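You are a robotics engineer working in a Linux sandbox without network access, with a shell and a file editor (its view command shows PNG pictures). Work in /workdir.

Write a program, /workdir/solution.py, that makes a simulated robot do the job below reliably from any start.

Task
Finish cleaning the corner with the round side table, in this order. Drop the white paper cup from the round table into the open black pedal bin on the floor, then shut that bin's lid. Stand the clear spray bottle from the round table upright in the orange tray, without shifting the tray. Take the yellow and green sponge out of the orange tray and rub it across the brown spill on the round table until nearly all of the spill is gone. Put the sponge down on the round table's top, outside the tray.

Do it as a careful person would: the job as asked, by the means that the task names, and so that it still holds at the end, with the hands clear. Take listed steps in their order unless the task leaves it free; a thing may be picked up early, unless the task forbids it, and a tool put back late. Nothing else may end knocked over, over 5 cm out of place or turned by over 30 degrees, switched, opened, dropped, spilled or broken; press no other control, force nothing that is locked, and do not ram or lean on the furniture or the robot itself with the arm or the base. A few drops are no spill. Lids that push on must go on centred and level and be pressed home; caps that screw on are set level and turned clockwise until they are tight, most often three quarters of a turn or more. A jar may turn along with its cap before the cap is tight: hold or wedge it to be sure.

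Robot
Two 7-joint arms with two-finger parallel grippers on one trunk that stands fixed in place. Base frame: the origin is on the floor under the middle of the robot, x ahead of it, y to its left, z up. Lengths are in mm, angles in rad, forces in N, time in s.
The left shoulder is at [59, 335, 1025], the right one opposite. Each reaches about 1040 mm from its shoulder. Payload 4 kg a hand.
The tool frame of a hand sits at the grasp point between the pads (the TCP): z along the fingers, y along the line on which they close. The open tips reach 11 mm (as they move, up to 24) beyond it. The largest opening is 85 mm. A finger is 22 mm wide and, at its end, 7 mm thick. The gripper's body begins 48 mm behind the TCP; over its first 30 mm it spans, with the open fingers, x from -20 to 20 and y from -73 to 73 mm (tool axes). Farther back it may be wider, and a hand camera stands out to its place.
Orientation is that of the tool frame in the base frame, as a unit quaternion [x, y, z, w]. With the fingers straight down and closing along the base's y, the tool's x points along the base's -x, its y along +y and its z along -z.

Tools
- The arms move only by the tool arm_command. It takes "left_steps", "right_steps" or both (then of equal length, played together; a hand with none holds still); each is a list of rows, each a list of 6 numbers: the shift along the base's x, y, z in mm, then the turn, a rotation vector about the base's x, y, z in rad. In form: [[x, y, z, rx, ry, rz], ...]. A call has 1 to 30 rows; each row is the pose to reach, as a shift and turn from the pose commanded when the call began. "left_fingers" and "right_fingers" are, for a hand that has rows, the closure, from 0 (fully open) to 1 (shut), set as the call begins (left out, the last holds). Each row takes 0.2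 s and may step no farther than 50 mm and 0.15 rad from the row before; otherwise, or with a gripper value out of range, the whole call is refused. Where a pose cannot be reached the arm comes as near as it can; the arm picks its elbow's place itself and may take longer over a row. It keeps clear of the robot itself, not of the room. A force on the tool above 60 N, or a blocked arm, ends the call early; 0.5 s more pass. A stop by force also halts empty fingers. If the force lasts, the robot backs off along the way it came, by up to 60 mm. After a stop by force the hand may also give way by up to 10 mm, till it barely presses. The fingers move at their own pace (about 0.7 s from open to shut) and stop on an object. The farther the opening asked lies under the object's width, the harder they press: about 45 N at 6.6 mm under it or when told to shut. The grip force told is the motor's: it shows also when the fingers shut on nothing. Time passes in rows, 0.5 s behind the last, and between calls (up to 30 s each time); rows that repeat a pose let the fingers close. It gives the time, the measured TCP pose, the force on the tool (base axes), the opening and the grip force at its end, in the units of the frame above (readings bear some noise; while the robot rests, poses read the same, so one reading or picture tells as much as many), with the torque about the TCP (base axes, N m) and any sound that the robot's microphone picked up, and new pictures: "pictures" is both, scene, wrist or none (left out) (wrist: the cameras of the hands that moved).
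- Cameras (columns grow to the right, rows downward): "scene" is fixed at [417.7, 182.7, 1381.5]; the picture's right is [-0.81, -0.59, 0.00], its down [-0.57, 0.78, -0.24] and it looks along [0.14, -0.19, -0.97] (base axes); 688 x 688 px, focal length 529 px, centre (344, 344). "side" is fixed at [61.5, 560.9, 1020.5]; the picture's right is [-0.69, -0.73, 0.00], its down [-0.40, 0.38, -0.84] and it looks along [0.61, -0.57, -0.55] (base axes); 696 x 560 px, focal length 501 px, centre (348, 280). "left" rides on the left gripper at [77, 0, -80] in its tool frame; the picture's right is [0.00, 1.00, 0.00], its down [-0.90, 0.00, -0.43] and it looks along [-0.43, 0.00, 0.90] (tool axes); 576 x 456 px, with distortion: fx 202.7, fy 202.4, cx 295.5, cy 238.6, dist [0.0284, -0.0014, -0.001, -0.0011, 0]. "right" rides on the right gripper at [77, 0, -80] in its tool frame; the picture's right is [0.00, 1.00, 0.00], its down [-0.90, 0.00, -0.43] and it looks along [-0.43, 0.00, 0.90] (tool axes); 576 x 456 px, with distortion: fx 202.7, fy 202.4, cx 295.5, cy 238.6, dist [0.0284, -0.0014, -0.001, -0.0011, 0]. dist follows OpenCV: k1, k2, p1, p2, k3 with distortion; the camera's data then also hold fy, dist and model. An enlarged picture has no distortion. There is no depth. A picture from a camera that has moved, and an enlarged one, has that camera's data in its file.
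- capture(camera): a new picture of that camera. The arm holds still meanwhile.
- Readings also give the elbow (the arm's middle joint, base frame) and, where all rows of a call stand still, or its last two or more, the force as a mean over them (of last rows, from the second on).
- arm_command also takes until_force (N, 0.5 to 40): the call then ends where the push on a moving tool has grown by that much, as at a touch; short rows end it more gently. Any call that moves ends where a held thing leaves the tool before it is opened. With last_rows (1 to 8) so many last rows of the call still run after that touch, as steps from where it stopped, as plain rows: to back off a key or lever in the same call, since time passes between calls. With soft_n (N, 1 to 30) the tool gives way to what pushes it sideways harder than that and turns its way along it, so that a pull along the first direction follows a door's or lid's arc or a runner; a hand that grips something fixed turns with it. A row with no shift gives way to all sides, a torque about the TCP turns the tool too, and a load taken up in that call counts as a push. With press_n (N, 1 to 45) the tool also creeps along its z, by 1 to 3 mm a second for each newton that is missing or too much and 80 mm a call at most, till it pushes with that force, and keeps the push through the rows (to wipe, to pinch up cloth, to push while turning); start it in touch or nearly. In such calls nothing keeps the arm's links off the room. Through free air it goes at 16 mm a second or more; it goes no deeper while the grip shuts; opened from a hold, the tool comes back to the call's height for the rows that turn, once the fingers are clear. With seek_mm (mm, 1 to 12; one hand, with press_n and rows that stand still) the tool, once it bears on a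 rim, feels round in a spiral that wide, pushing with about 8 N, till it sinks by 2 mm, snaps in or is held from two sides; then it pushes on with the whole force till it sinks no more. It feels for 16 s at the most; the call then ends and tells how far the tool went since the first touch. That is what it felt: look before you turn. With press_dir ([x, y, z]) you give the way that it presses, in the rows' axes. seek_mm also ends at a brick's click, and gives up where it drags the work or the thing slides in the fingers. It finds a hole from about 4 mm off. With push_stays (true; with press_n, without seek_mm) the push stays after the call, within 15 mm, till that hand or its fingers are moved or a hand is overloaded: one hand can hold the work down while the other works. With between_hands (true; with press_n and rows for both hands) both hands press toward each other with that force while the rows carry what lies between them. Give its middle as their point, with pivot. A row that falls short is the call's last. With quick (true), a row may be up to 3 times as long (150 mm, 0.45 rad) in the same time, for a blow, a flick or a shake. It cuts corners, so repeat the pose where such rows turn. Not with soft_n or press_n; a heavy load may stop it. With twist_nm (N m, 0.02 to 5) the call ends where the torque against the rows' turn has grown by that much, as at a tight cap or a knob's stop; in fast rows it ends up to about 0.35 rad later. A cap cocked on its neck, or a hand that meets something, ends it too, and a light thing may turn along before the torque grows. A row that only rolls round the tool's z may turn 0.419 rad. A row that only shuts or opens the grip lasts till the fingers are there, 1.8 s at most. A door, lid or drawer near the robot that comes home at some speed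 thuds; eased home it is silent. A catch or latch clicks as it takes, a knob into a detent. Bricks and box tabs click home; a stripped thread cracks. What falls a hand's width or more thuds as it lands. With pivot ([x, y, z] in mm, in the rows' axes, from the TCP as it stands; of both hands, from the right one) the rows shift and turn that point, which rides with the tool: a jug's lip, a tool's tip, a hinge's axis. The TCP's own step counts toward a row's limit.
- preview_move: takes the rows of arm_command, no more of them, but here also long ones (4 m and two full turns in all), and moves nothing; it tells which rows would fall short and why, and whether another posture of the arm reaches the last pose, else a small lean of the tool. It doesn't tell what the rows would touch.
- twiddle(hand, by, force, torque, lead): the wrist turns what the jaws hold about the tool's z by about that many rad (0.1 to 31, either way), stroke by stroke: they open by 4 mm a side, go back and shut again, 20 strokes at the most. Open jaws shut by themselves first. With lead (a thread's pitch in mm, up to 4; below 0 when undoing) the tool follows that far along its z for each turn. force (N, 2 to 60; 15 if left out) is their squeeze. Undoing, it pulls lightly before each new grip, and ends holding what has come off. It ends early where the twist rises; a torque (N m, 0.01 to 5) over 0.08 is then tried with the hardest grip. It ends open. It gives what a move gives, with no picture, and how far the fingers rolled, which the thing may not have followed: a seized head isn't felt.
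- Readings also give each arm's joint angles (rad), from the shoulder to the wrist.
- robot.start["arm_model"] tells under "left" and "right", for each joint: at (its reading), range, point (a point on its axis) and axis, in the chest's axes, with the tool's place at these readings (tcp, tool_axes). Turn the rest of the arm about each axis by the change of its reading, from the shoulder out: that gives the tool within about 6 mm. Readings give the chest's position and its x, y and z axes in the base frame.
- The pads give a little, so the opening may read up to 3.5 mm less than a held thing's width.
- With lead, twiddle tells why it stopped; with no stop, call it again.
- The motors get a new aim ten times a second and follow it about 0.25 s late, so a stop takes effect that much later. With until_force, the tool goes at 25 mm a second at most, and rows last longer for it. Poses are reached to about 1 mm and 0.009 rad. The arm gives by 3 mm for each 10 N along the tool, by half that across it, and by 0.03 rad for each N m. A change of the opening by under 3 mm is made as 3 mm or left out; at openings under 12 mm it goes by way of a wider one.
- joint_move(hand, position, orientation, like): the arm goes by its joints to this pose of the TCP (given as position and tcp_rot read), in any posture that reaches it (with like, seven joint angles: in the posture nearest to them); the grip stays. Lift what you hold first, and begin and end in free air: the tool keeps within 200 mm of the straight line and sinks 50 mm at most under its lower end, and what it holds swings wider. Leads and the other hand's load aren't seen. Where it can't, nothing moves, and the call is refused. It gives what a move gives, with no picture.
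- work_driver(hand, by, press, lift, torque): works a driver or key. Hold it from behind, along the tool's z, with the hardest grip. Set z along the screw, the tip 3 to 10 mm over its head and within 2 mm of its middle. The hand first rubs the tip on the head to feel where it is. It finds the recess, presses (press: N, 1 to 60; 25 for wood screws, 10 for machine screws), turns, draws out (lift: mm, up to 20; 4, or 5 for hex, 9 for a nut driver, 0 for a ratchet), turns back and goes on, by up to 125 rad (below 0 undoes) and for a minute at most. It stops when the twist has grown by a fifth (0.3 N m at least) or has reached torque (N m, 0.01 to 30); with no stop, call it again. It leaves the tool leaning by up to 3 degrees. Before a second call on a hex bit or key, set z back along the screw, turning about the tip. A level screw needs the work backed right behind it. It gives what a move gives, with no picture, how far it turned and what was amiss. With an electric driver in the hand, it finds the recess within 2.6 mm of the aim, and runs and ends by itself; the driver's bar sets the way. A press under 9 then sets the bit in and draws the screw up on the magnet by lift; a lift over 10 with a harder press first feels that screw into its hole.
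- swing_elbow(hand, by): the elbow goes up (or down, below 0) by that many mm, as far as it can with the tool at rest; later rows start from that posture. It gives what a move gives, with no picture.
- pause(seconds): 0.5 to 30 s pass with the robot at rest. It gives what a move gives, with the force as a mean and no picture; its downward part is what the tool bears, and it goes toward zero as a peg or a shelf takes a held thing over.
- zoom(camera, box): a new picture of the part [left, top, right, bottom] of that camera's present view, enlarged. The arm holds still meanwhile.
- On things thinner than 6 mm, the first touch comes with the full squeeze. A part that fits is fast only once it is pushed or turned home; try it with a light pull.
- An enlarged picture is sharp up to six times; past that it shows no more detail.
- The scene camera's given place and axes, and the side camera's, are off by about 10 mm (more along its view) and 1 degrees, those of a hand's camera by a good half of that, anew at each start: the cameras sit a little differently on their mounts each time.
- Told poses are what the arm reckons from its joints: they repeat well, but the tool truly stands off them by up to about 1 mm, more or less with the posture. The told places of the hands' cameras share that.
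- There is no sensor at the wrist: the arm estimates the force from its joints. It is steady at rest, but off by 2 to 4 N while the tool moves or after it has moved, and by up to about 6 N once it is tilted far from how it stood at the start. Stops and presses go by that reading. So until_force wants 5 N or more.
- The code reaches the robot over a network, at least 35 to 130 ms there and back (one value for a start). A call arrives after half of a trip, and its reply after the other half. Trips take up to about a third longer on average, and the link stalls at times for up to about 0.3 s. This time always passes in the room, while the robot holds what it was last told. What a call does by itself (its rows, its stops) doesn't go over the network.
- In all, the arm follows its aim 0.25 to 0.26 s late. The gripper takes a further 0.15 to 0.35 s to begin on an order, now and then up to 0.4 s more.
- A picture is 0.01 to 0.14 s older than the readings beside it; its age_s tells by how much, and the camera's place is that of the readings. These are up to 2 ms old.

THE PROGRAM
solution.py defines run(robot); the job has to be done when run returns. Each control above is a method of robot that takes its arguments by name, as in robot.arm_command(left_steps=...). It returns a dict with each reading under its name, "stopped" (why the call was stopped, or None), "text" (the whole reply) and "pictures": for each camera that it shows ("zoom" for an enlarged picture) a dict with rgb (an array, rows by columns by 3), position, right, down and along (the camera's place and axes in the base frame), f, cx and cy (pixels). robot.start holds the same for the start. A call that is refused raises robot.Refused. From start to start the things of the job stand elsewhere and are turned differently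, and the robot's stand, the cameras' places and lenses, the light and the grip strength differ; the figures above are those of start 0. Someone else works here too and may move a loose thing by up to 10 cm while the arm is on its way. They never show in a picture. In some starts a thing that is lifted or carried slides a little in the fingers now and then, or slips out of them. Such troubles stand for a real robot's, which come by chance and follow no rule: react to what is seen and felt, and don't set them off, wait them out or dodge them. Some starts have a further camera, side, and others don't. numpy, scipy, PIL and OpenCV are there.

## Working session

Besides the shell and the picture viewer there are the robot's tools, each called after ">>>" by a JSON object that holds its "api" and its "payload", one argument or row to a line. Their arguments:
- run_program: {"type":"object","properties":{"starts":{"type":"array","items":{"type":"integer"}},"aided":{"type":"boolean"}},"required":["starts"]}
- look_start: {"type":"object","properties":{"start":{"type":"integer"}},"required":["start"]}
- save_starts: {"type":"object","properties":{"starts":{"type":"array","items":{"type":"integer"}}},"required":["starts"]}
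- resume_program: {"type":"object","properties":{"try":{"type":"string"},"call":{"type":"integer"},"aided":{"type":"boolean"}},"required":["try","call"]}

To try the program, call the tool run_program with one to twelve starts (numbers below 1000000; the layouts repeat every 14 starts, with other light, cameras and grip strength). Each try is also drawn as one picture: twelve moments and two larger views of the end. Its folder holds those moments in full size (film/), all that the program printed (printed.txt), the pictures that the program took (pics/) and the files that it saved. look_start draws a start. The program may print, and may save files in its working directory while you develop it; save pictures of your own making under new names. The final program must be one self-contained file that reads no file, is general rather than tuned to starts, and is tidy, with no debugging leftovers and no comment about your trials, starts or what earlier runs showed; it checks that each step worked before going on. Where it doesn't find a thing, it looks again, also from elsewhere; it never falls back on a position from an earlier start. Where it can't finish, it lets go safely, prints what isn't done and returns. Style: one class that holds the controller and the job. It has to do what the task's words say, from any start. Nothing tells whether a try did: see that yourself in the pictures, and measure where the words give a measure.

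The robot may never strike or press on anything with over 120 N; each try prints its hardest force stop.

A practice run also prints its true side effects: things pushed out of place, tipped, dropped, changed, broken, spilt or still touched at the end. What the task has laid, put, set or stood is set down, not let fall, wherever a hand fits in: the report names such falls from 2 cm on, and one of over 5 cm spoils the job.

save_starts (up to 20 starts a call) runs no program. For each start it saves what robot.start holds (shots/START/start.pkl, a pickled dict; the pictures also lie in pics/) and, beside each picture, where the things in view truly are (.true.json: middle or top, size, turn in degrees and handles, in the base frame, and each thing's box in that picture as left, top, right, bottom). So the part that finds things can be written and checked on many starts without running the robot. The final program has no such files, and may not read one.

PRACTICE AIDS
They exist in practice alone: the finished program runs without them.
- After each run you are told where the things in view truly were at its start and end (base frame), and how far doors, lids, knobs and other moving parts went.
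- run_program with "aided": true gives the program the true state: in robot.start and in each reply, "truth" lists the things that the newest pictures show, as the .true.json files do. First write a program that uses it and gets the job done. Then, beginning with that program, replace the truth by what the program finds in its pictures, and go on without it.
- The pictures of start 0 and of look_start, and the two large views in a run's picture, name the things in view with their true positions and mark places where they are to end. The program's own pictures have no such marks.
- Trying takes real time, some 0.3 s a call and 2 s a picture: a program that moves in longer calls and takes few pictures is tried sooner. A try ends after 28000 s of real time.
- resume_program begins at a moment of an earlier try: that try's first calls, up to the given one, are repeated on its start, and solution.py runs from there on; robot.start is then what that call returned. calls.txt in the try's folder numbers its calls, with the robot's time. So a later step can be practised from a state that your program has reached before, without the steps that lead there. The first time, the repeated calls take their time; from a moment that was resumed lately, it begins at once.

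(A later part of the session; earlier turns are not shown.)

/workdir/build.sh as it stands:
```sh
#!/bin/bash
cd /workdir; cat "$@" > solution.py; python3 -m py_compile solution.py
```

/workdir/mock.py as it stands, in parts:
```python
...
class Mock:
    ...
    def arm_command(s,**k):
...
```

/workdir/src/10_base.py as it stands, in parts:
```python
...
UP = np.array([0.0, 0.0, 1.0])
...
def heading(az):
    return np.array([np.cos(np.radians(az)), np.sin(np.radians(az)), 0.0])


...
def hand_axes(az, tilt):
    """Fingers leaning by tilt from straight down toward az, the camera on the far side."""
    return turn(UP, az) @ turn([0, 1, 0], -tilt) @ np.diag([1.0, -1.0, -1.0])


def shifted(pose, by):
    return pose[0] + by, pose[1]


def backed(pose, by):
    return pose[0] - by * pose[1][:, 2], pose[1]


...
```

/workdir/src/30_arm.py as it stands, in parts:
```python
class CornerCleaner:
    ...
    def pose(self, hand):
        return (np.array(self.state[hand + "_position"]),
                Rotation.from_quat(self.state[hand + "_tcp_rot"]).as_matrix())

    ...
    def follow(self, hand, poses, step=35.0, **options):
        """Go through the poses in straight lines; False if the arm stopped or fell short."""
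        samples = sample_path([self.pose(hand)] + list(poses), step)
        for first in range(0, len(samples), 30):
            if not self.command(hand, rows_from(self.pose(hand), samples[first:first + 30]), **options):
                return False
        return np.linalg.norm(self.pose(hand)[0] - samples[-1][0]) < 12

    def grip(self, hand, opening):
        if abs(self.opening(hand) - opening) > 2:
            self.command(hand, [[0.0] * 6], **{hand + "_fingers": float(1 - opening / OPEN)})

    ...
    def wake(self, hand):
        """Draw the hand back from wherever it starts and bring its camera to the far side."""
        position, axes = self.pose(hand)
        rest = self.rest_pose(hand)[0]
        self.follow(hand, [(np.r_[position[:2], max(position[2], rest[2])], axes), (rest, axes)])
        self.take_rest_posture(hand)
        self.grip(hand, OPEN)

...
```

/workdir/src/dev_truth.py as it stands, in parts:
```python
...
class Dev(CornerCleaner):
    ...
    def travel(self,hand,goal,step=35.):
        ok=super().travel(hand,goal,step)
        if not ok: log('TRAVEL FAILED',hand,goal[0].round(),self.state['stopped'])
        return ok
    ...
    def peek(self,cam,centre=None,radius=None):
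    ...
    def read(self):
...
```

```bash
cd /workdir && for s in $(seq 14 25); do echo "== $s"; grep -n "FAILED\|False\|left the tool\|short\|out of reach\|DOWN\|plastic tray" runs/010_start$s/dev.txt | sed 's/\[[-0-9., ]*\] F/F/' | cut -c1-200; done; echo; sed -n 9,32p runs/010_start22/dev.txt | sed 's/\[[-0-9., ]*\] F/F/' | cut -c1-200
```

```text
== 14
== 15
== 16
== 17
15:r 58.7 2 pick_up/bin_the_cup/st [625 -78 576] F [0.7, 1.4, 0.1] w 61.6 8.2 ['stopped in row 1 (right hand): the held thing left the tool; the commanded pose is now the measured one']
== 18
86:   MOVED plastic tray [870.0, -36.0, 543.0] [871.0, -36.0, 543.0] -57.0 0 HELD
== 19
== 20
== 21
== 22
14:r 59.3 1 grip/pick_up/bin_the_cup [618 -90 570] F [-1.2, -1.4, -1.6] w 64.1 0.0 ['stopped in row 1 (right hand): the held thing left the tool; the commanded pose is now the measured one']
16:r 61.3 27 travel/travel/carry [618 -91 600] F [-0.5, -0.8, -1.4] w 54.8 6.0 ['stopped in row 2 (right hand): the held thing left the tool; the commanded pose is now the measured one']
17:TRAVEL FAILED right [571. 260. 397.] stopped in row 2 (right hand): the held thing left the tool; the commanded pose is now the measured one
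18:r 62.5 26 travel/travel/carry [608 -66 601] F [-0.1, 0.5, 0.3] w 55.1 11.1 ['stopped in row 3 (right hand): the held thing left the tool; the commanded pose is now the measured one']
19:TRAVEL FAILED right [571. 260. 397.] stopped in row 3 (right hand): the held thing left the tool; the commanded pose is now the measured one
20:r 63.8 24 travel/travel/carry [607 -66 631] F [0.7, -0.5, -2.2] w 54.5 0.1 ['stopped in row 3 (right hand): the held thing left the tool; the commanded pose is now the measured one']
21:TRAVEL FAILED right [571. 260. 397.] stopped in row 3 (right hand): the held thing left the tool; the commanded pose is now the measured one
25:STEP bin_the_cup False
32:r 84.1 2 pick_up/bin_the_cup/st [619 -78 584] F [0.5, -0.5, -1.8] w 55.1 7.8 ['stopped in row 2 (right hand): the held thing left the tool; the commanded pose is now the measured one']
33:r 85.3 25 travel/travel/carry [590 -91 612] F [-0.2, 0.0, -2.1] w 54.8 1.3 ['stopped in row 3 (right hand): the held thing left the tool; the commanded pose is now the measured one']
34:TRAVEL FAILED right [571. 260. 397.] stopped in row 3 (right hand): the held thing left the tool; the commanded pose is now the measured one
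39:STEP bin_the_cup False
== 23
== 24
14:r 61.2 1 grip/pick_up/bin_the_cup [ 550 -114  572] F [-0.8, -1.0, 0.4] w 61.6 11.8 ['stopped in row 1 (right hand): the held thing left the tool; the commanded pose is now the measured one']
15:r 62.8 2 pick_up/bin_the_cup/st [ 550 -114  584] F [0.4, -0.3, -1.0] w 58.3 4.2 ['stopped in row 2 (right hand): the held thing left the tool; the commanded pose is now the measured one']
16:r 64.3 27 travel/travel/carry [ 518 -128  632] F [1.2, 0.6, -0.2] w 54.0 0.0 ['stopped in row 3 (right hand): the held thing left the tool; the commanded pose is now the measured one']
17:TRAVEL FAILED right [501. 260. 397.] stopped in row 3 (right hand): the held thing left the tool; the commanded pose is now the measured one
21:STEP bin_the_cup False
28:r 83.9 2 pick_up/bin_the_cup/st [ 542 -117  583] F [0.6, -1.4, -1.9] w 57.5 1.4 ['stopped in row 2 (right hand): the held thing left the tool; the commanded pose is now the measured one']
29:r 85.5 27 travel/travel/carry [ 497 -135  652] F [0.7, -0.5, -1.0] w 53.7 0.0 ['stopped in row 5 (right hand): the held thing left the tool; the commanded pose is now the measured one']
30:TRAVEL FAILED right [501. 260. 397.] stopped in row 5 (right hand): the held thing left the tool; the commanded pose is now the measured one
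34:STEP bin_the_cup False
40:r 105.3 1 grip/pick_up/bin_the_cup [ 514 -129  571] F [0.5, -0.3, 0.8] w 55.9 4.9 ['stopped in row 1 (right hand): the held thing left the tool; the commanded pose is now the measured one']
== 25

STEP survey True
r 48.3 11 travel/travel/close_in [ 557 -113  684] F [-0.2, 0.3, -0.9] w 85.3 0.1 
r 51.5 5 close_in/bin_the_cup/st [ 585 -102  631] F [0.2, 0.4, -0.7] w 85.3 0.0 
r 54.4 3 close_in/bin_the_cup/st [604 -95 603] F [-0.5, 0.5, -1.9] w 85.3 0.0 
r 56.4 3 close_in/bin_the_cup/st [618 -90 570] F [-0.8, 0.0, -1.8] w 85.3 0.1 
r 59.3 1 grip/pick_up/bin_the_cup [618 -90 570] F [-1.2, -1.4, -1.6] w 64.1 0.0 ['stopped in row 1 (right hand): the held thing left the tool; the commanded pose is now the measured one']
r 60.3 2 pick_up/bin_the_cup/st [618 -91 582] F [-0.5, -0.8, -2.0] w 51.6 18.8 
r 61.3 27 travel/travel/carry [618 -91 600] F [-0.5, -0.8, -1.4] w 54.8 6.0 ['stopped in row 2 (right hand): the held thing left the tool; the commanded pose is now the measured one']
TRAVEL FAILED right [571. 260. 397.] stopped in row 2 (right hand): the held thing left the tool; the commanded pose is now the measured one
r 62.5 26 travel/travel/carry [608 -66 601] F [-0.1, 0.5, 0.3] w 55.1 11.1 ['stopped in row 3 (right hand): the held thing left the tool; the commanded pose is now the measured one']
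TRAVEL FAILED right [571. 260. 397.] stopped in row 3 (right hand): the held thing left the tool; the commanded pose is now the measured one
r 63.8 24 travel/travel/carry [607 -66 631] F [0.7, -0.5, -2.2] w 54.5 0.1 ['stopped in row 3 (right hand): the held thing left the tool; the commanded pose is now the measured one']
TRAVEL FAILED right [571. 260. 397.] stopped in row 3 (right hand): the held thing left the tool; the commanded pose is now the measured one
r 66.5 1 grip/let_go/withdraw [607 -66 631] F [0.6, -0.6, -2.0] w 85.3 0.2 
r 68.1 5 back_off/let_go/withdraw [564 -84 708] F [-0.1, -0.1, -1.5] w 85.3 0.1 
r 71.4 12 travel/travel/rest [ 371 -400  841] F [0.3, 0.7, -0.8] w 85.3 0.1 
STEP bin_the_cup False
   MOVED used paper cup [619.0, -90.0, 556.0] [619.0, -78.0, 556.0] -18.0 0 
r 74.7 12 travel/travel/close_in [558 -99 683] F [-0.9, 0.2, -1.4] w 85.3 0.0 
r 77.7 5 close_in/bin_the_cup/st [586 -90 632] F [0.3, 0.1, 0.7] w 85.3 0.0 
r 79.8 3 close_in/bin_the_cup/st [602 -85 601] F [-1.3, -0.7, -0.8] w 85.3 0.0 
r 81.8 3 close_in/bin_the_cup/st [619 -78 571] F [0.3, 0.2, -1.1] w 85.3 0.0 
r 83.1 1 grip/pick_up/bin_the_cup [619 -78 572] F [0.5, -0.3, 0.9] w 53.6 16.0 
r 84.1 2 pick_up/bin_the_cup/st [619 -78 584] F [0.5, -0.5, -1.8] w 55.1 7.8 ['stopped in row 2 (right hand): the held thing left the tool; the commanded pose is now the measured one']
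```

```bash
cd /workdir && sed -n 33,52p runs/010_start22/dev.txt | sed 's/\[[-0-9., ]*\] F/F/' | cut -c1-150; echo; sed -n 38,47p runs/010_start24/dev.txt | sed 's/\[[-0-9., ]*\] F/F/' | cut -c1-150; echo; for s in $(seq 14 25); do echo "$s" $(grep -m1 -A2 "grip/pick_up/bin_the_cup" runs/010_start$s/dev.txt | grep -o " w [0-9.]* [0-9.]*") "| bottle" $(grep -m1 -A2 "grip/pick_up/stand" runs/010_start$s/dev.txt | grep -o " w [0-9.]* [0-9.]*") "| sponge" $(grep -m2 -A1 "grip/pick_up/take_sp" runs/010_start$s/dev.txt | grep -o " w [0-9.]* [0-9.]*"); done
```

```text
r 85.3 25 travel/travel/carry [590 -91 612] F [-0.2, 0.0, -2.1] w 54.8 1.3 ['stopped in row 3 (right hand): the held thing left the tool; the commande
TRAVEL FAILED right [571. 260. 397.] stopped in row 3 (right hand): the held thing left the tool; the commanded pose is now the measured one
r 91.0 24 travel/travel/carry [571 260 398] F [-0.3, 0.2, -1.6] w 53.9 0.1 ['heard: thud']
r 93.9 1 grip/let_go/withdraw [571 260 398] F [-0.3, 0.0, -1.7] w 84.7 0.1 
r 95.5 5 back_off/let_go/withdraw [533 216 466] F [-0.2, 0.1, -2.4] w 85.3 0.0 
r 101.4 22 travel/travel/rest [ 370 -400  840] F [-0.5, 0.0, -1.9] w 84.7 0.0 
STEP bin_the_cup False
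   MOVED used paper cup [619.0, -78.0, 556.0] [544.0, 122.0, 35.0] -18.0 0 
STEP bin_the_cup True
l 103.7 1 grip/ease_lid_down/shut_the_lid [370 400 839] F [0.4, -0.9, -2.0] w 60.3 0.0 
l 107.3 11 travel/travel/ease_lid_down [680 381 643] F [0.8, -0.6, 1.3] w 60.3 0.1 
l 111.4 8 ease_lid_down/shut_the_lid/st [696 399 564] F [0.1, -1.0, 0.7] w 60.3 0.1 
l 118.5 22 ease_lid_down/shut_the_lid/st [500 180 376] F [0.3, 0.2, 1.7] w 60.3 0.1 
l 121.9 10 ease_lid_down/shut_the_lid/st [464 141 395] F [0.9, 1.4, 2.5] w 60.3 0.0 ['heard: thud']
l 123.6 1 grip/press_lid_home/shut_the_lid [464 141 395] F [1.6, 0.6, 2.2] w 0.0 23.7 
l 126.6 11 travel/travel/press_lid_home [531 215 406] F [1.9, -0.2, -1.3] w 0.0 23.6 
l 129.0 7 lower/press_lid_home/shut_the_lid [530 214 371] F [0.9, -0.5, 1.1] w 0.0 19.0 ['stopped in row 6 (left hand): the force on the tool changed 
l 130.0 2 press_lid_home/shut_the_lid/st [530 214 406] F [1.0, -0.3, -1.0] w 0.0 23.1 
l 134.4 17 travel/travel/rest [370 400 839] F [1.0, 1.0, 0.2] w 0.0 23.3 
l 136.0 1 grip/shut_the_lid/st [370 400 839] F [0.6, 0.2, 0.0] w 85.3 0.1 

r 100.9 3 close_in/bin_the_cup/st [ 498 -135  601] F [-0.2, -0.9, 0.8] w 85.3 0.1 
r 103.0 3 close_in/bin_the_cup/st [ 514 -128  570] F [-0.8, -0.1, -0.3] w 85.3 0.0 
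r 105.3 1 grip/pick_up/bin_the_cup [ 514 -129  571] F [0.5, -0.3, 0.8] w 55.9 4.9 ['stopped in row 1 (right hand): the held thing left the tool; the c
r 106.3 2 pick_up/bin_the_cup/st [ 514 -129  584] F [1.4, -0.8, -1.1] w 54.0 2.3 
r 112.5 27 travel/travel/carry [501 260 396] F [0.1, -0.3, 0.0] w 54.0 2.0 
   MOVED used paper cup [514.0, -129.0, 556.0] [500.0, 262.0, 382.0] -108.0 2 HELD
r 114.0 1 grip/let_go/bin_the_cup [500 260 396] F [-0.1, -0.3, 0.0] w 85.3 0.0 ['heard: thud']
r 115.5 5 back_off/let_go/bin_the_cup [474 223 473] F [0.5, -0.3, -0.3] w 85.3 0.0 
   MOVED used paper cup [500.0, 262.0, 382.0] [461.0, 244.0, 79.0] -65.0 83 
r 120.8 21 travel/travel/rest [ 369 -400  841] F [-0.4, 1.3, -1.2] w 85.3 0.0 

14 w 55.9 3.9 w 55.2 2.5 w 55.2 2.1 | bottle w 40.8 15.9 w 40.8 16.1 w 40.8 15.5 | sponge w 54.4 3.5 w 54.0 3.3 w 44.4 5.0 w 43.2 5.1
15 w 55.2 2.7 w 55.2 2.0 w 55.2 2.1 | bottle w 40.8 17.1 w 40.8 17.1 w 40.8 17.4 | sponge w 54.3 4.3 w 54.0 2.5 w 43.2 5.1 w 43.2 5.0
16 w 55.2 1.6 w 64.0 0.0 w 54.7 1.9 | bottle w 40.8 11.4 w 40.8 11.7 w 40.8 11.3 | sponge w 54.7 4.0 w 54.4 3.1 w 44.8 5.2 w 44.0 4.7
17 w 55.7 0.1 w 61.6 8.2 w 54.7 2.4 | bottle w 40.3 25.7 w 41.3 0.2 w 40.3 24.9 | sponge w 52.5 4.9 w 52.0 3.6 w 43.5 5.8 w 43.2 4.4
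18 w 55.7 3.7 w 55.3 2.4 w 55.3 2.1 | bottle w 40.9 16.7 w 40.9 16.5 w 40.9 16.4 | sponge w 54.3 3.7 w 54.3 3.6 w 43.1 5.6 w 43.1 5.1
19 w 55.7 3.8 w 55.3 2.2 w 55.3 3.3 | bottle w 40.9 19.5 w 40.9 20.0 w 40.9 20.2 | sponge w 54.3 3.8 w 54.3 3.5 w 41.6 5.9 w 42.8 4.9
20 w 55.6 3.6 w 55.6 2.5 w 55.6 2.8 | bottle w 40.8 12.9 w 40.8 13.0 w 40.8 12.6 | sponge w 54.7 3.6 w 54.4 2.7 w 43.5 5.3 w 43.5 5.0
21 w 55.6 4.1 w 55.2 3.3 w 55.2 2.6 | bottle w 40.4 24.2 w 40.4 23.8 w 40.4 23.8 | sponge w 54.0 4.2 w 53.5 2.7 w 42.0 5.8 w 42.0 5.1
22 w 64.1 0.0 w 51.6 18.8 w 54.8 6.0 | bottle w 40.3 17.1 w 40.3 17.7 w 40.3 17.2 | sponge w 53.6 4.4 w 53.1 3.3 w 41.5 5.7 w 41.2 5.0
23 w 55.5 4.2 w 55.2 3.4 w 55.2 2.8 | bottle w 40.3 22.8 w 40.3 22.7 w 40.3 22.9 | sponge w 53.9 4.0 w 53.9 2.8 w 42.8 5.2 w 42.5 4.6
24 w 61.6 11.8 w 58.3 4.2 w 54.0 0.0 | bottle w 40.8 16.5 w 40.8 17.5 w 40.8 17.4 | sponge w 53.7 3.8 w 53.2 3.0 w 44.0 5.5 w 43.2 4.7
25 w 54.7 2.7 w 54.7 2.1 w 54.7 1.6 | bottle w 40.7 13.5 w 40.7 13.3 w 40.7 12.8 | sponge w 54.7 4.3 w 54.4 2.4 w 43.9 5.0 w 43.9 4.9
```

View /workdir/runs/010_start22/film.png

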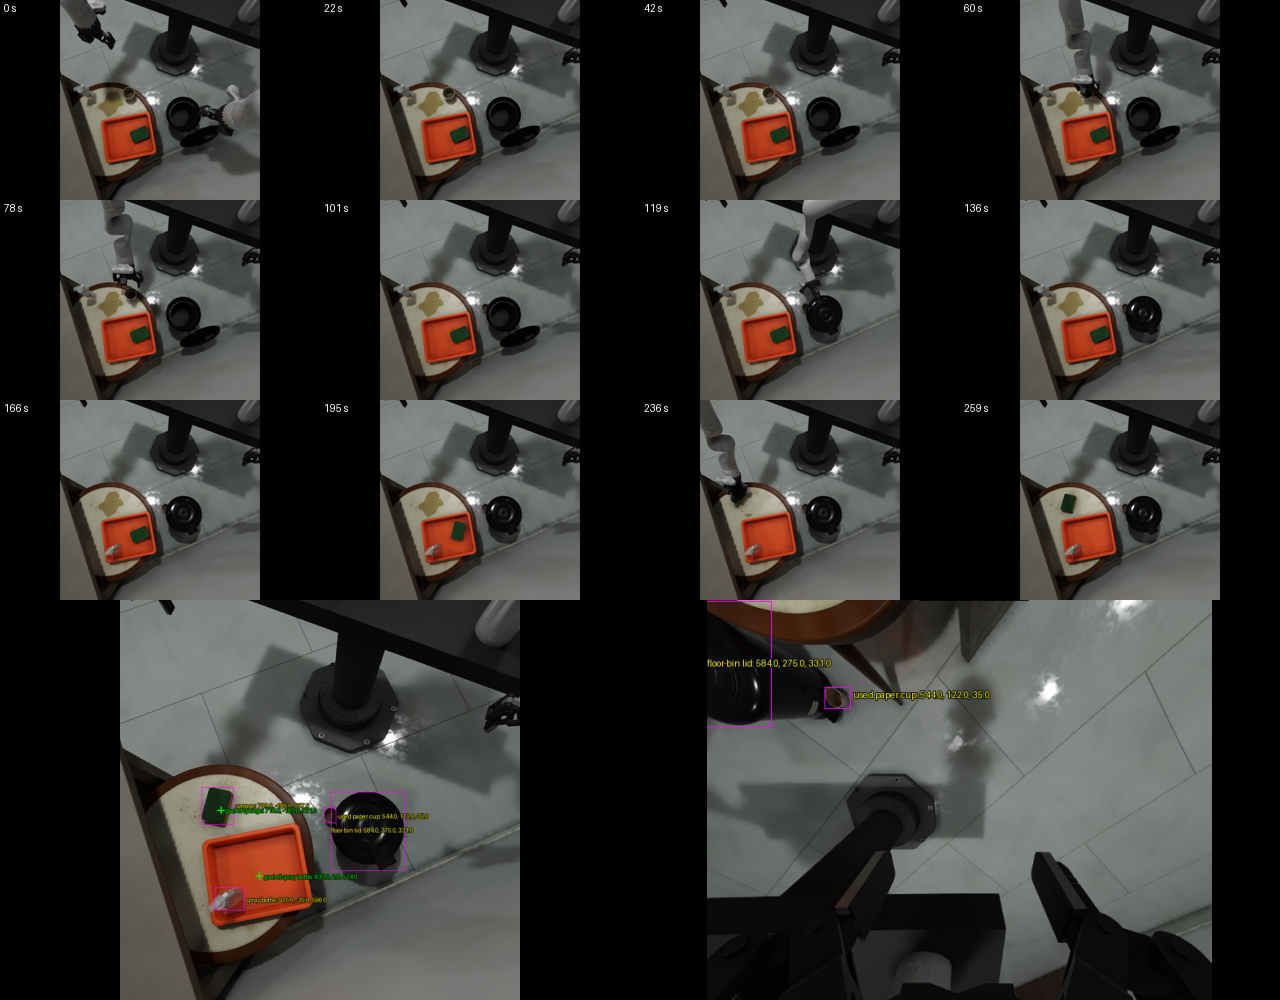

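```bash
cd /workdir
cat > src/exp_cup.py <<'E'

def run(robot):
    c=Dev(robot); h='right'; c.wake(h)
    for t in robot.start['truth']: c.T[t['name'] if not(t['name']=='round side table' and 'top' in t) else 'spot']=t
    c.table=np.array(c.T['spot']['top'])+[138,53,0]; c.desk=(c.table+47*heading(-45)+239*UP,heading(-45)); c.read()
    for depth,tilt,w in ((20,32,54),(20,32,58),(20,32,49),(20,32,44),(38,55,54),(38,55,50),(38,55,44),(8,32,54),(8,32,48),(30,15,54),(30,15,48),(20,32,36)):
        if c.cup is None: break
        foot=c.cup[0]; g=(foot+(70-depth)*UP,hand_axes(20,tilt))
        c.travel(h,backed(g,70)); c.follow(h,[g],14.)
        out=[]
        def rd():
            o=c.state; out.append('%.0f/%.1f%s'%(o[h+'_grip_width'],o[h+'_grasp_force'],'!' if o['stopped'] else ''))
        c.grip(h,w); rd()
        for d in ([0,0,0],[0,0,0],[0,0,6],[10,0,0],[-10,0,0],[0,10,0],[0,-10,0],[10,0,0],[-10,0,0],[0,0,-6]):
            c.state=robot.arm_command(right_steps=[[*d,0,0,0]]); rd()
        c.follow(h,[g],14.); c.grip(h,85); c.follow(h,[backed(g,70)]); c.peek(h); c.read()
        print(depth,tilt,w,' '.join(out))
E
./build.sh src/10_base.py src/30_arm.py src/40_job.py src/dev_truth.py src/exp_cup.py
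```

```text
(no output)
```

>>> {"api": "run_program", "payload": {
  "starts": [22,24,17,14],
  "aided": true
}}

```text
start 22: the program ran to its end; ended at 213 s after 218 calls; force stops 0; side effects: litter cup broken; picture: runs/011_start22/film.png
truly, at the start (base frame, mm): used paper cup middle [619.0, -90.0, 556.0], turned -32.0 degrees; inner pail middle [571.0, 260.0, 173.0], turned -42.0 degrees; floor bin lid middle [688.0, 390.0, 427.0], turned to 98.0 degrees (shut 0.0, open 98.0); spray bottle middle [707.0, -297.0, 593.0], turned -45.0 degrees; orange tray top [835.0, 0.0, 524.0], turned -57.0 degrees; sponge middle [802.0, 50.0, 540.0]; round side table top [710.0, -185.0, 521.0], turned -45.0 degrees; clear spray bottle trigger middle [689.0, -278.0, 672.0], turned to -0.0 degrees (shut 0.0, open 20.0); spray head middle [701.0, -291.0, 618.0], turned -45.0 degrees
truly, at the end (base frame, mm): used paper cup middle [663.0, -75.0, 556.0], turned -16.0 degrees; inner pail middle [571.0, 260.0, 173.0], turned -42.0 degrees; floor bin lid middle [688.0, 390.0, 427.0], turned to 98.0 degrees (shut 0.0, open 98.0); spray bottle middle [707.0, -297.0, 593.0], turned -45.0 degrees; orange tray top [835.0, 0.0, 524.0], turned -57.0 degrees; sponge middle [802.0, 50.0, 540.0]; round side table top [710.0, -185.0, 521.0], turned -45.0 degrees; clear spray bottle trigger middle [689.0, -278.0, 672.0], turned to -0.0 degrees (shut 0.0, open 20.0); spray head middle [701.0, -291.0, 618.0], turned -45.0 degrees; plastic tray middle [835.0, 0.0, 543.0], turned -57.0 degrees; round side table middle [848.0, -132.0, 261.0], turned -45.0 degrees
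truly, parts that move: floor bin lid turns from 0 (shut) to 98 (open) degrees: 98 at the start, 98 to 98 on the way, 98 at the end; clear spray bottle trigger turns from 0 (shut) to 20 (open) degrees: -0 at the start, -0 to -0 on the way, -0 at the end; floor bin pail handle turns from 0 (shut) to 180 (open) degrees: -0 at the start, -0 to -0 on the way, -0 at the end
20 32 54 54/3.7 64/0.1! 50/14.4 56/6.0! 64/0.1! 53/4.5 52/2.4! 55/2.6 54/1.6 54/1.6 55/3.1
20 32 58 58/1.1 58/0.5 58/1.4 58/0.8 58/0.7 58/0.8 58/0.8 58/0.4 58/0.8 58/0.3 59/0.8
20 32 49 50/3.8 55/3.0! 48/21.9 51/6.8! 49/2.3 49/2.2 49/2.8 49/2.5 49/2.5 49/2.4 50/4.2
20 32 44 46/10.4 47/10.2 53/1.0! 52/1.7! 44/7.6 48/10.8! 49/12.0! 46/7.2! 46/12.1! 54/0.4! 44/3.8!
38 55 54 54/0.1 54/0.0 54/0.0 54/0.1 54/0.0 54/0.0 54/0.1 54/0.0 54/0.0 54/0.0 54/0.0
38 55 50 50/0.1 50/0.1 50/0.0 50/0.1 50/0.0 50/0.0 50/0.1 50/0.1 50/0.0 50/0.1 50/0.0
38 55 44 44/1.8 44/1.3 44/0.7 44/1.2 44/1.1 44/0.8 44/1.2 44/1.2 44/0.8 44/0.5 44/0.5
8 32 54 54/0.1 54/0.1 54/0.0 54/0.0 54/0.1 54/0.0 54/0.0 54/0.1 54/0.0 54/0.0 54/0.0
8 32 48 49/1.0! 49/1.0 49/1.2 49/0.4 49/0.4 49/0.5 49/0.7 49/1.1 49/1.1 49/0.8 49/0.6
30 15 54 54/0.1 54/0.2 54/0.2 54/0.1 54/0.1 54/0.1 54/0.1 54/0.1 54/0.1 54/0.2 54/0.0
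30 15 48 49/2.8! 48/1.5 49/2.1 48/1.0 48/0.8 48/0.8 48/0.5 48/0.6 48/0.8 48/0.1 49/3.0
20 32 36 40/12.2 40/12.5 40/12.3 39/12.2 39/11.5 39/11.2 39/11.3 39/11.9 39/11.6 39/11.6 39/11.6

start 24: the program ran to its end; ended at 215 s after 218 calls; force stops 1, the hardest at 168 N; side effects: none; picture: runs/011_start24/film.png
truly, at the start (base frame, mm): used paper cup middle [550.0, -115.0, 556.0], turned -143.0 degrees; inner pail middle [501.0, 260.0, 173.0], turned -42.0 degrees; floor bin lid middle [617.0, 390.0, 427.0], turned to 98.0 degrees (shut 0.0, open 98.0); spray bottle middle [636.0, -297.0, 593.0], turned -45.0 degrees; orange tray top [764.0, -1.0, 524.0], turned -57.0 degrees; sponge middle [732.0, 50.0, 540.0]; round side table top [639.0, -185.0, 521.0], turned -45.0 degrees; clear spray bottle trigger middle [618.0, -278.0, 672.0], turned to -0.0 degrees (shut 0.0, open 20.0); spray head middle [630.0, -291.0, 618.0], turned -45.0 degrees; plastic tray middle [764.0, -1.0, 543.0], turned -57.0 degrees; round side table middle [777.0, -132.0, 261.0], turned -45.0 degrees
truly, at the end (base frame, mm): used paper cup middle [572.0, -105.0, 556.0], turned -165.0 degrees; inner pail middle [501.0, 260.0, 173.0], turned -42.0 degrees; floor bin lid middle [617.0, 390.0, 427.0], turned to 98.0 degrees (shut 0.0, open 98.0); spray bottle middle [637.0, -297.0, 593.0], turned -45.0 degrees; orange tray top [765.0, -1.0, 524.0], turned -57.0 degrees; sponge middle [732.0, 49.0, 540.0]; round side table top [639.0, -185.0, 521.0], turned -45.0 degrees; clear spray bottle trigger middle [618.0, -279.0, 672.0], turned to -0.0 degrees (shut 0.0, open 20.0); spray head middle [631.0, -291.0, 618.0], turned -45.0 degrees; plastic tray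 middle [765.0, -1.0, 543.0], turned -57.0 degrees; round side table middle [777.0, -132.0, 261.0], turned -45.0 degrees
truly, parts that move: floor bin lid turns from 0 (shut) to 98 (open) degrees: 98 at the start, 98 to 98 on the way, 98 at the end; clear spray bottle trigger turns from 0 (shut) to 20 (open) degrees: -0 at the start, -0 to -0 on the way, -0 at the end; floor bin pail handle turns from 0 (shut) to 180 (open) degrees: -0 at the start, -0 to -0 on the way, -0 at the end
20 32 54 56/4.0! 52/19.4 57/7.7! 55/2.6! 55/1.7 55/1.3 55/1.7 55/1.9 55/1.8 55/2.1 64/0.5
20 32 58 58/0.1! 59/0.3 59/1.1 59/0.7 59/0.3 59/0.2 59/0.7 59/0.7 59/0.5 59/0.6 59/0.0
20 32 49 47/18.9 53/9.6! 50/6.7! 50/5.7! 50/0.6! 50/1.6 50/1.6 50/1.3 50/0.7 50/1.3 58/0.4
20 32 44 41/16.7 48/7.6! 45/6.5! 47/7.8! 46/2.5! 49/12.7 45/2.5 45/2.8 45/2.5 45/2.2 45/3.1
38 55 54 54/0.0 54/0.1 54/0.1 54/0.1 54/0.0 54/0.2 54/0.1 54/0.1 54/0.1 54/0.0 54/0.0
38 55 50 50/0.0 50/0.1 50/0.0 50/0.1 50/0.0 50/0.0 50/0.0 50/0.2 50/0.1 50/0.1 50/0.1
38 55 44 44/1.1 44/0.3 44/0.2 44/0.6 44/0.4 44/0.6 44/0.4 44/1.3 44/0.2 44/0.3 44/0.5
8 32 54 54/0.1 54/0.0 54/0.1 54/0.0 54/0.1 54/0.2 54/0.1 54/0.1 54/0.1 54/0.1 54/0.1
8 32 48 49/0.4! 48/1.0 48/0.6 48/0.7 48/1.6 48/0.8 48/0.2 48/0.7 48/0.6 48/1.0 48/0.6
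30 15 54 54/0.1 54/0.1 54/0.1 54/0.0 54/0.1 54/0.1 54/0.0 54/0.0 54/0.0 54/0.3 54/0.0
30 15 48 48/4.7 48/4.6 50/2.0! 47/0.1! 47/0.7 47/0.5 47/0.6 47/0.9 47/0.6 47/0.6 48/3.1
20 32 36 39/12.5 40/10.4 40/10.5 40/10.1 40/9.9 40/10.6 40/11.1 40/10.4 40/10.4 40/10.3 40/10.2

start 17: the program crashed; ended at 198 s after 198 calls; force stops 0; side effects: litter cup broken; picture: runs/011_start17/film.png
truly, at the start (base frame, mm): used paper cup middle [625.0, -78.0, 556.0], turned -8.0 degrees; inner pail middle [571.0, 260.0, 173.0], turned -42.0 degrees; floor bin lid middle [688.0, 390.0, 427.0], turned to 98.0 degrees (shut 0.0, open 98.0); spray bottle middle [707.0, -297.0, 593.0], turned -45.0 degrees; orange tray top [835.0, 0.0, 524.0], turned -57.0 degrees; sponge middle [802.0, 50.0, 540.0]; round side table top [710.0, -185.0, 521.0], turned -45.0 degrees; clear spray bottle trigger middle [689.0, -278.0, 672.0], turned to -0.0 degrees (shut 0.0, open 20.0); spray head middle [701.0, -291.0, 618.0], turned -45.0 degrees
truly, at the end (base frame, mm): used paper cup middle [693.0, 311.0, 23.0], turned 180.0 degrees; inner pail middle [571.0, 260.0, 173.0], turned -42.0 degrees; floor bin lid middle [688.0, 390.0, 427.0], turned to 98.0 degrees (shut 0.0, open 98.0); spray bottle middle [707.0, -297.0, 593.0], turned -45.0 degrees; orange tray top [835.0, 0.0, 524.0], turned -57.0 degrees; sponge middle [802.0, 50.0, 540.0]; round side table top [710.0, -185.0, 521.0], turned -45.0 degrees
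truly, parts that move: floor bin lid turns from 0 (shut) to 98 (open) degrees: 98 at the start, 98 to 98 on the way, 98 at the end; clear spray bottle trigger turns from 0 (shut) to 20 (open) degrees: -0 at the start, -0 to -0 on the way, -0 at the end; floor bin pail handle turns from 0 (shut) to 180 (open) degrees: -0 at the start, -0 to -0 on the way, -0 at the end
20 32 54 55/2.9! 55/2.2 55/2.4 55/2.6 55/2.5 55/2.9 55/2.7 55/2.4 55/2.4 55/2.7 54/2.6
20 32 58 58/1.8 58/0.8 58/1.3 58/1.1 58/0.7 58/0.6 58/1.3 58/1.1 58/1.3 58/1.0 58/1.7
20 32 49 49/3.1 59/0.1! 50/4.3 50/3.5 50/4.7 50/4.1 50/3.5 50/4.2 50/4.4 50/3.3 50/3.6
20 32 44 45/4.1 46/5.1 46/5.4 46/4.7 46/4.9 46/5.0 46/5.0 46/5.0 46/5.5 46/4.5 46/5.0
38 55 54 54/0.1 54/0.2 54/0.1 54/0.1 54/0.1 54/0.0 54/0.0 54/0.0 54/0.0 54/0.1 54/0.1
38 55 50 50/0.1 50/0.3 50/0.1 50/0.3 50/0.1 50/0.5 50/0.0 50/0.1 50/0.2 50/0.2 50/0.5
38 55 44 45/0.9! 45/0.5 45/1.5 45/0.5 45/0.7 45/0.9 45/1.4 45/1.5 45/1.1 45/1.4 45/0.9
8 32 54 54/0.1 54/0.1 54/0.0 54/0.0 54/0.1 54/0.1 54/0.1 54/0.0 54/0.0 54/0.1 54/0.1
8 32 48 48/1.8 48/2.1 48/1.6 48/0.9 48/1.9 48/1.4 48/1.6 48/1.6 48/1.7 48/1.4 48/1.7
30 15 54 54/0.0 54/0.1 54/0.1 54/0.0 54/0.1 54/0.1 54/0.0 54/0.1 54/0.1 54/0.0 54/0.1
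Traceback (most recent call last):
  File "solution.py", line 866, in run
    c.follow(h,[g],14.); c.grip(h,85); c.follow(h,[backed(g,70)]); c.peek(h); c.read()
    ~~~~~~~~^^^^^^^^^^^
  File "solution.py", line 191, in follow
    if not self.command(hand, rows_from(self.pose(hand), samples[first:first + 30]), **options):
           ~~~~~~~~~~~~^^^^^^^^^^^^^^^^^^^^^^^^^^^^^^^^^^^^^^^^^^^^^^^^^^^^^^^^^^^^^^^^^^^^^^^^
  File "solution.py", line 779, in command
    ok=super().command(hand, rows, **options); o=self.state
  File "solution.py", line 184, in command
    self.state = self.robot.arm_command(**{hand + "_steps": rows}, **options)
                 ~~~~~~~~~~~~~~~~~~~~~~^^^^^^^^^^^^^^^^^^^^^^^^^^^^^^^^^^^^^^
Refused: row 1 steps farther than a row can; nothing moved

start 14: the program ran to its end; ended at 211 s after 218 calls; force stops 0; side effects: litter cup broken; picture: runs/011_start14/film.png
truly, at the start (base frame, mm): used paper cup middle [580.0, -124.0, 556.0], turned -56.0 degrees; inner pail middle [536.0, 225.0, 173.0], turned -42.0 degrees; floor bin lid middle [653.0, 355.0, 427.0], turned to 98.0 degrees (shut 0.0, open 98.0); spray bottle middle [672.0, -332.0, 593.0], turned -45.0 degrees; orange tray top [800.0, -36.0, 524.0], turned -57.0 degrees; sponge middle [767.0, 14.0, 540.0]; round side table top [675.0, -220.0, 521.0], turned -45.0 degrees; clear spray bottle trigger middle [653.0, -313.0, 672.0], turned to -0.0 degrees (shut 0.0, open 20.0); spray head middle [666.0, -326.0, 618.0], turned -45.0 degrees; plastic tray middle [800.0, -36.0, 543.0], turned -57.0 degrees; round side table middle [813.0, -167.0, 261.0], turned -45.0 degrees
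truly, at the end (base frame, mm): used paper cup middle [620.0, -116.0, 556.0], turned -53.0 degrees; inner pail middle [536.0, 225.0, 173.0], turned -42.0 degrees; floor bin lid middle [653.0, 355.0, 427.0], turned to 98.0 degrees (shut 0.0, open 98.0); spray bottle middle [672.0, -332.0, 593.0], turned -45.0 degrees; orange tray top [800.0, -36.0, 524.0], turned -57.0 degrees; sponge middle [767.0, 14.0, 540.0]; round side table top [675.0, -220.0, 521.0], turned -45.0 degrees; clear spray bottle trigger middle [653.0, -313.0, 672.0], turned to -0.0 degrees (shut 0.0, open 20.0); spray head middle [666.0, -326.0, 618.0], turned -45.0 degrees; plastic tray middle [800.0, -36.0, 543.0], turned -57.0 degrees; round side table middle [813.0, -167.0, 261.0], turned -45.0 degrees
truly, parts that move: floor bin lid turns from 0 (shut) to 98 (open) degrees: 98 at the start, 98 to 98 on the way, 98 at the end; clear spray bottle trigger turns from 0 (shut) to 20 (open) degrees: -0 at the start, -0 to -0 on the way, -0 at the end; floor bin pail handle turns from 0 (shut) to 180 (open) degrees: -0 at the start, -0 to -0 on the way, -0 at the end
20 32 54 55/3.6 55/2.2 55/2.3 55/2.4 55/2.0 55/2.0 55/2.6 55/2.2 55/2.6 55/2.0 55/2.5
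20 32 58 58/2.1 58/1.0 58/0.8 58/0.3 58/1.2 58/1.4 58/0.8 58/0.7 58/1.6 58/0.9 58/0.6
20 32 49 52/5.9 51/6.1 51/5.1 51/4.4 51/5.0 51/4.5 51/5.2 51/5.0 51/4.7 51/5.0 51/5.5
20 32 44 49/13.2 47/8.3 47/6.7 46/6.3 47/6.4 47/6.2 47/6.3 47/6.6 47/6.1 47/6.6 47/7.0
38 55 54 54/0.0 54/0.1 54/0.1 54/0.1 54/0.0 54/0.0 54/0.0 54/0.1 54/0.1 54/0.0 54/0.0
38 55 50 50/1.7 50/0.8 50/0.8 50/0.8 50/0.4 50/0.2 50/0.9 50/0.4 50/0.5 50/0.6 50/0.6
38 55 44 46/5.1 46/0.4! 45/3.3 45/2.8 45/2.9 45/3.1 45/3.3 45/2.5 45/2.8 45/2.5 45/2.5
8 32 54 54/2.1 54/0.6 54/0.9 54/1.0 54/0.7 54/1.0 54/0.7 54/0.2 54/1.2 54/1.0 54/1.0
8 32 48 48/6.6 51/7.1! 50/3.5 50/3.5 50/2.9 49/3.5 50/3.3 50/2.9 50/2.7 50/3.6 49/3.1
30 15 54 56/4.8 54/1.3! 54/2.5 53/0.0 54/0.5 53/0.1 53/0.1 53/0.1 53/0.0 53/0.1 53/0.0
30 15 48 50/4.7 50/4.5 51/6.3 44/11.2 49/5.2! 51/11.3! 48/2.6 47/3.2 47/3.0 47/2.6 47/3.5
20 32 36 42/11.5 40/10.8 40/10.5 39/8.9 39/9.4 39/9.3 39/9.0 39/8.8 39/9.3 39/8.8 40/10.2
```

```bash
cd /workdir && grep -n -B3 -A2 "force on the tool\|168" runs/011_start24/dev.txt | sed 's/\[[-0-9., ]*\] F/F/' | cut -c1-190 | head -30; echo ....; tail -8 runs/011_start17/dev.txt | sed 's/\[[-0-9., ]*\] F/F/' | cut -c1-190; tail -5 runs/011_start17/calls.txt; for s in 22 24 17 14; do grep MOVED runs/011_start$s/dev.txt | cut -c24-90 | tr '\n' ';'; echo; done; tail -22 runs/011_start24/calls.txt | tr '\n' ' '
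```

```text
57-r 163.9 1 grip/<module>/_run_code [ 556 -111  582] F [0.2, -0.7, -1.8] w 85.3 0.1 
58-r 165.2 3 <module>/_run_code/_run_module_as_main [ 522 -124  643] F [1.8, 0.4, -0.7] w 85.3 0.1 
59-r 166.7 3 travel/travel/<module> [ 539 -117  628] F [0.2, 0.4, 1.4] w 85.3 0.1 
60:r 168.3 5 <module>/_run_code/_run_module_as_main [ 556 -112  561] F [0.1, -1.5, 0.1] w 85.3 0.2 
61-r 169.5 1 grip/<module>/_run_code [ 556 -112  561] F [-0.4, -0.8, 0.2] w 54.3 0.1 
62-r 178.3 1 <module>/_run_code/_run_module_as_main [ 556 -110  561] F [0.8, -1.8, 0.1] w 54.3 0.0 
--
65-r 181.9 1 travel/travel/<module> [ 539 -117  628] F [1.3, 0.4, -1.2] w 85.3 0.0 
66-r 183.5 5 <module>/_run_code/_run_module_as_main [ 557 -110  561] F [-1.6, -0.4, 0.5] w 85.3 0.1 
67-r 185.1 1 grip/<module>/_run_code [ 557 -111  563] F [-0.7, -0.7, 3.8] w 47.5 4.7 
68:r 194.4 1 <module>/_run_code/_run_module_as_main [ 556 -111  561] F [1.9, -1.0, 6.5] w 48.9 4.1 ['stops so far: 1, the hardest at 168 N']
69:r 196.1 1 grip/<module>/_run_code [ 556 -111  561] F [0.9, -0.4, 0.0] w 85.3 0.0 ['stops so far: 1, the hardest at 168 N']
70:r 197.2 2 <module>/_run_code/_run_module_as_main [ 538 -118  627] F [-0.4, -1.3, 0.2] w 85.3 0.0 ['stops so far: 1, the hardest at 168 N']
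71-   MOVED used paper cup [556.0, -111.0, 556.0] [571.0, -106.0, 556.0] -169.0 0 
72-   MOVED plastic tray [764.0, -1.0, 543.0] [765.0, -1.0, 543.0] -57.0 0 
73:r 199.1 5 travel/travel/<module> [ 536 -118  630] F [-0.3, 0.3, 0.7] w 85.3 0.0 ['stops so far: 1, the hardest at 168 N']
74:r 200.7 5 <module>/_run_code/_run_module_as_main [ 572 -106  571] F [0.4, -0.6, 0.7] w 85.3 0.1 ['stops so far: 1, the hardest at 168 N']
75:r 203.1 1 grip/<module>/_run_code [ 572 -105  572] F [-0.3, -0.7, 3.3] w 39.2 12.5 ['stops so far: 1, the hardest at 168 N']
76:r 211.8 1 <module>/_run_code/_run_module_as_main [ 571 -106  572] F [2.9, -1.7, 5.6] w 39.2 10.3 ['stops so far: 1, the hardest at 168 N']
77:r 213.8 1 grip/<module>/_run_code [ 571 -106  572] F [1.0, -0.9, 0.7] w 85.3 0.1 ['stops so far: 1, the hardest at 168 N']
78:r 214.8 2 <module>/_run_code/_run_module_as_main [ 535 -119  628] F [1.0, -1.4, -0.5] w 85.3 0.0 ['stops so far: 1, the hardest at 168 N']
....
r 173.0 1 <module>/_run_code/_run_module_as_main [642 -72 561] F [1.6, 0.9, 1.3] w 54.4 0.1 
r 174.4 1 grip/<module>/_run_code [640 -73 561] F [1.2, -0.3, 0.2] w 85.1 0.0 
r 175.5 2 <module>/_run_code/_run_module_as_main [624 -79 628] F [-0.2, 0.1, -0.1] w 85.1 0.0 
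   MOVED used paper cup [641.0, -73.0, 556.0] [645.0, -72.0, 556.0] -22.0 0 
r 176.6 1 travel/travel/<module> [627 -78 629] F [0.8, 0.0, -0.4] w 85.1 0.0 
r 178.5 6 <module>/_run_code/_run_module_as_main [645 -72 560] F [0.5, 1.0, -0.3] w 85.1 0.0 
r 180.1 1 grip/<module>/_run_code [646 -71 564] F [-0.5, 0.9, 3.9] w 48.0 4.3 
r 197.4 30 <module>/_run_code/_run_module_as_main [ 100 -491  510] F [-1.0, -0.3, -1.2] w 47.7 0.0 ["right hand out of reach, approached as far as the arm can: row 24 (row 24: the arm would 
193 189.6 s arm_command
194 190.4 s arm_command
195 191.2 s arm_command
196 192.0 s arm_command
197 197.4 s arm_command
 [619.0, -90.0, 556.0] [624.0, -88.0, 556.0] -20.0 0 ; [625.0, -86.0, 556.0] [635.0, -82.0, 556.0] -18.0 0 ; [635.0, -82.0, 556.0] [643.0, -80.0, 556.0] -21.0 0 ; [643.0, -80.0, 556.0] [651.0, -79.0, 556.0] -20.0 0 ; [654.0, -79.0, 556.0] [660.0, -78.0, 556.0] -22.0 0 ;
 [546.0, -116.0, 556.0] [541.0, -117.0, 556.0] -160.0 0 ; [541.0, -117.0, 556.0] [550.0, -114.0, 556.0] -164.0 0 ; [550.0, -114.0, 556.0] [554.0, -112.0, 556.0] -156.0 0 ; [556.0, -111.0, 556.0] [571.0, -106.0, 556.0] -169.0 0 ;764.0, -1.0, 543.0] [765.0, -1.0, 543.0] -57.0 0 ;
 [628.0, -75.0, 556.0] [637.0, -74.0, 556.0] -20.0 0 ; [641.0, -73.0, 556.0] [645.0, -72.0, 556.0] -22.0 0 ;
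 [584.0, -126.0, 556.0] [591.0, -125.0, 556.0] -59.0 0 ; [591.0, -125.0, 556.0] [619.0, -117.0, 556.0] -69.0 0 ;
197 194.4 s arm_command 198 196.1 s arm_command 199 197.2 s arm_command 200 197.3 s capture 201 197.5 s preview_move 202 199.1 s arm_command 203 200.7 s arm_command 204 203.1 s arm_command 205 203.8 s arm_command 206 204.6 s arm_command 207 205.4 s arm_command 208 206.2 s arm_command 209 207.0 s arm_command 210 207.8 s arm_command 211 208.6 s arm_command 212 209.4 s arm_command 213 210.2 s arm_command 214 211.0 s arm_command 215 211.8 s arm_command 216 213.8 s arm_command 217 214.8 s arm_command 218 214.8 s capture 
```

```bash
cd /workdir
cat > src/exp_cup.py <<'E'

def run(robot):
    c=Dev(robot); h='right'; c.wake(h)
    for t in robot.start['truth']: c.T[t['name'] if not(t['name']=='round side table' and 'top' in t) else 'spot']=t
    c.table=np.array(c.T['spot']['top'])+[138,53,0]; c.desk=(c.table+47*heading(-45)+239*UP,heading(-45)); c.read()
    for depth,tilt,ws in ((20,32,[62]),(20,32,[60]),(20,32,[58]),(12,32,[58]),(30,60,[54]),(30,60,[51]),(20,32,[64,60,56])):
        if c.cup is None: break
        foot=c.cup[0]; g=(foot+(70-depth)*UP,hand_axes(20,tilt))
        c.travel(h,backed(g,70)); c.follow(h,[g],14.)
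        out=[]
        def rd():
            o=c.state; out.append('%.0f/%.1f%s'%(o[h+'_grip_width'],o[h+'_grasp_force'],'!' if o['stopped'] else ''))
        for w in ws: c.grip(h,w); rd()
        for k,d in enumerate(([0,0,0],[0,0,12],[15,0,0],[-15,0,0],[0,15,0],[0,-15,0],[15,0,0],[-15,0,0],[0,0,0])):
            c.state=robot.arm_command(right_steps=[[*d,0,0,0]]); rd()
        c.peek(h); t=c.T['used paper cup']; rel=np.round(np.array(t['centre'])-c.pose(h)[0]-(foot+35*UP-g[0])).astype(int)
        c.follow(h,[shifted(g,max(0,-rel[2])*UP*(rel[2]>-10))],14.); c.grip(h,85); c.follow(h,[backed(g,70)]); c.peek(h); c.read()
        print(depth,tilt,ws,' '.join(out),'slid',rel,'tilt',t['tilt'])
E
./build.sh src/10_base.py src/30_arm.py src/40_job.py src/dev_truth.py src/exp_cup.py
```

```text
(no output)
```

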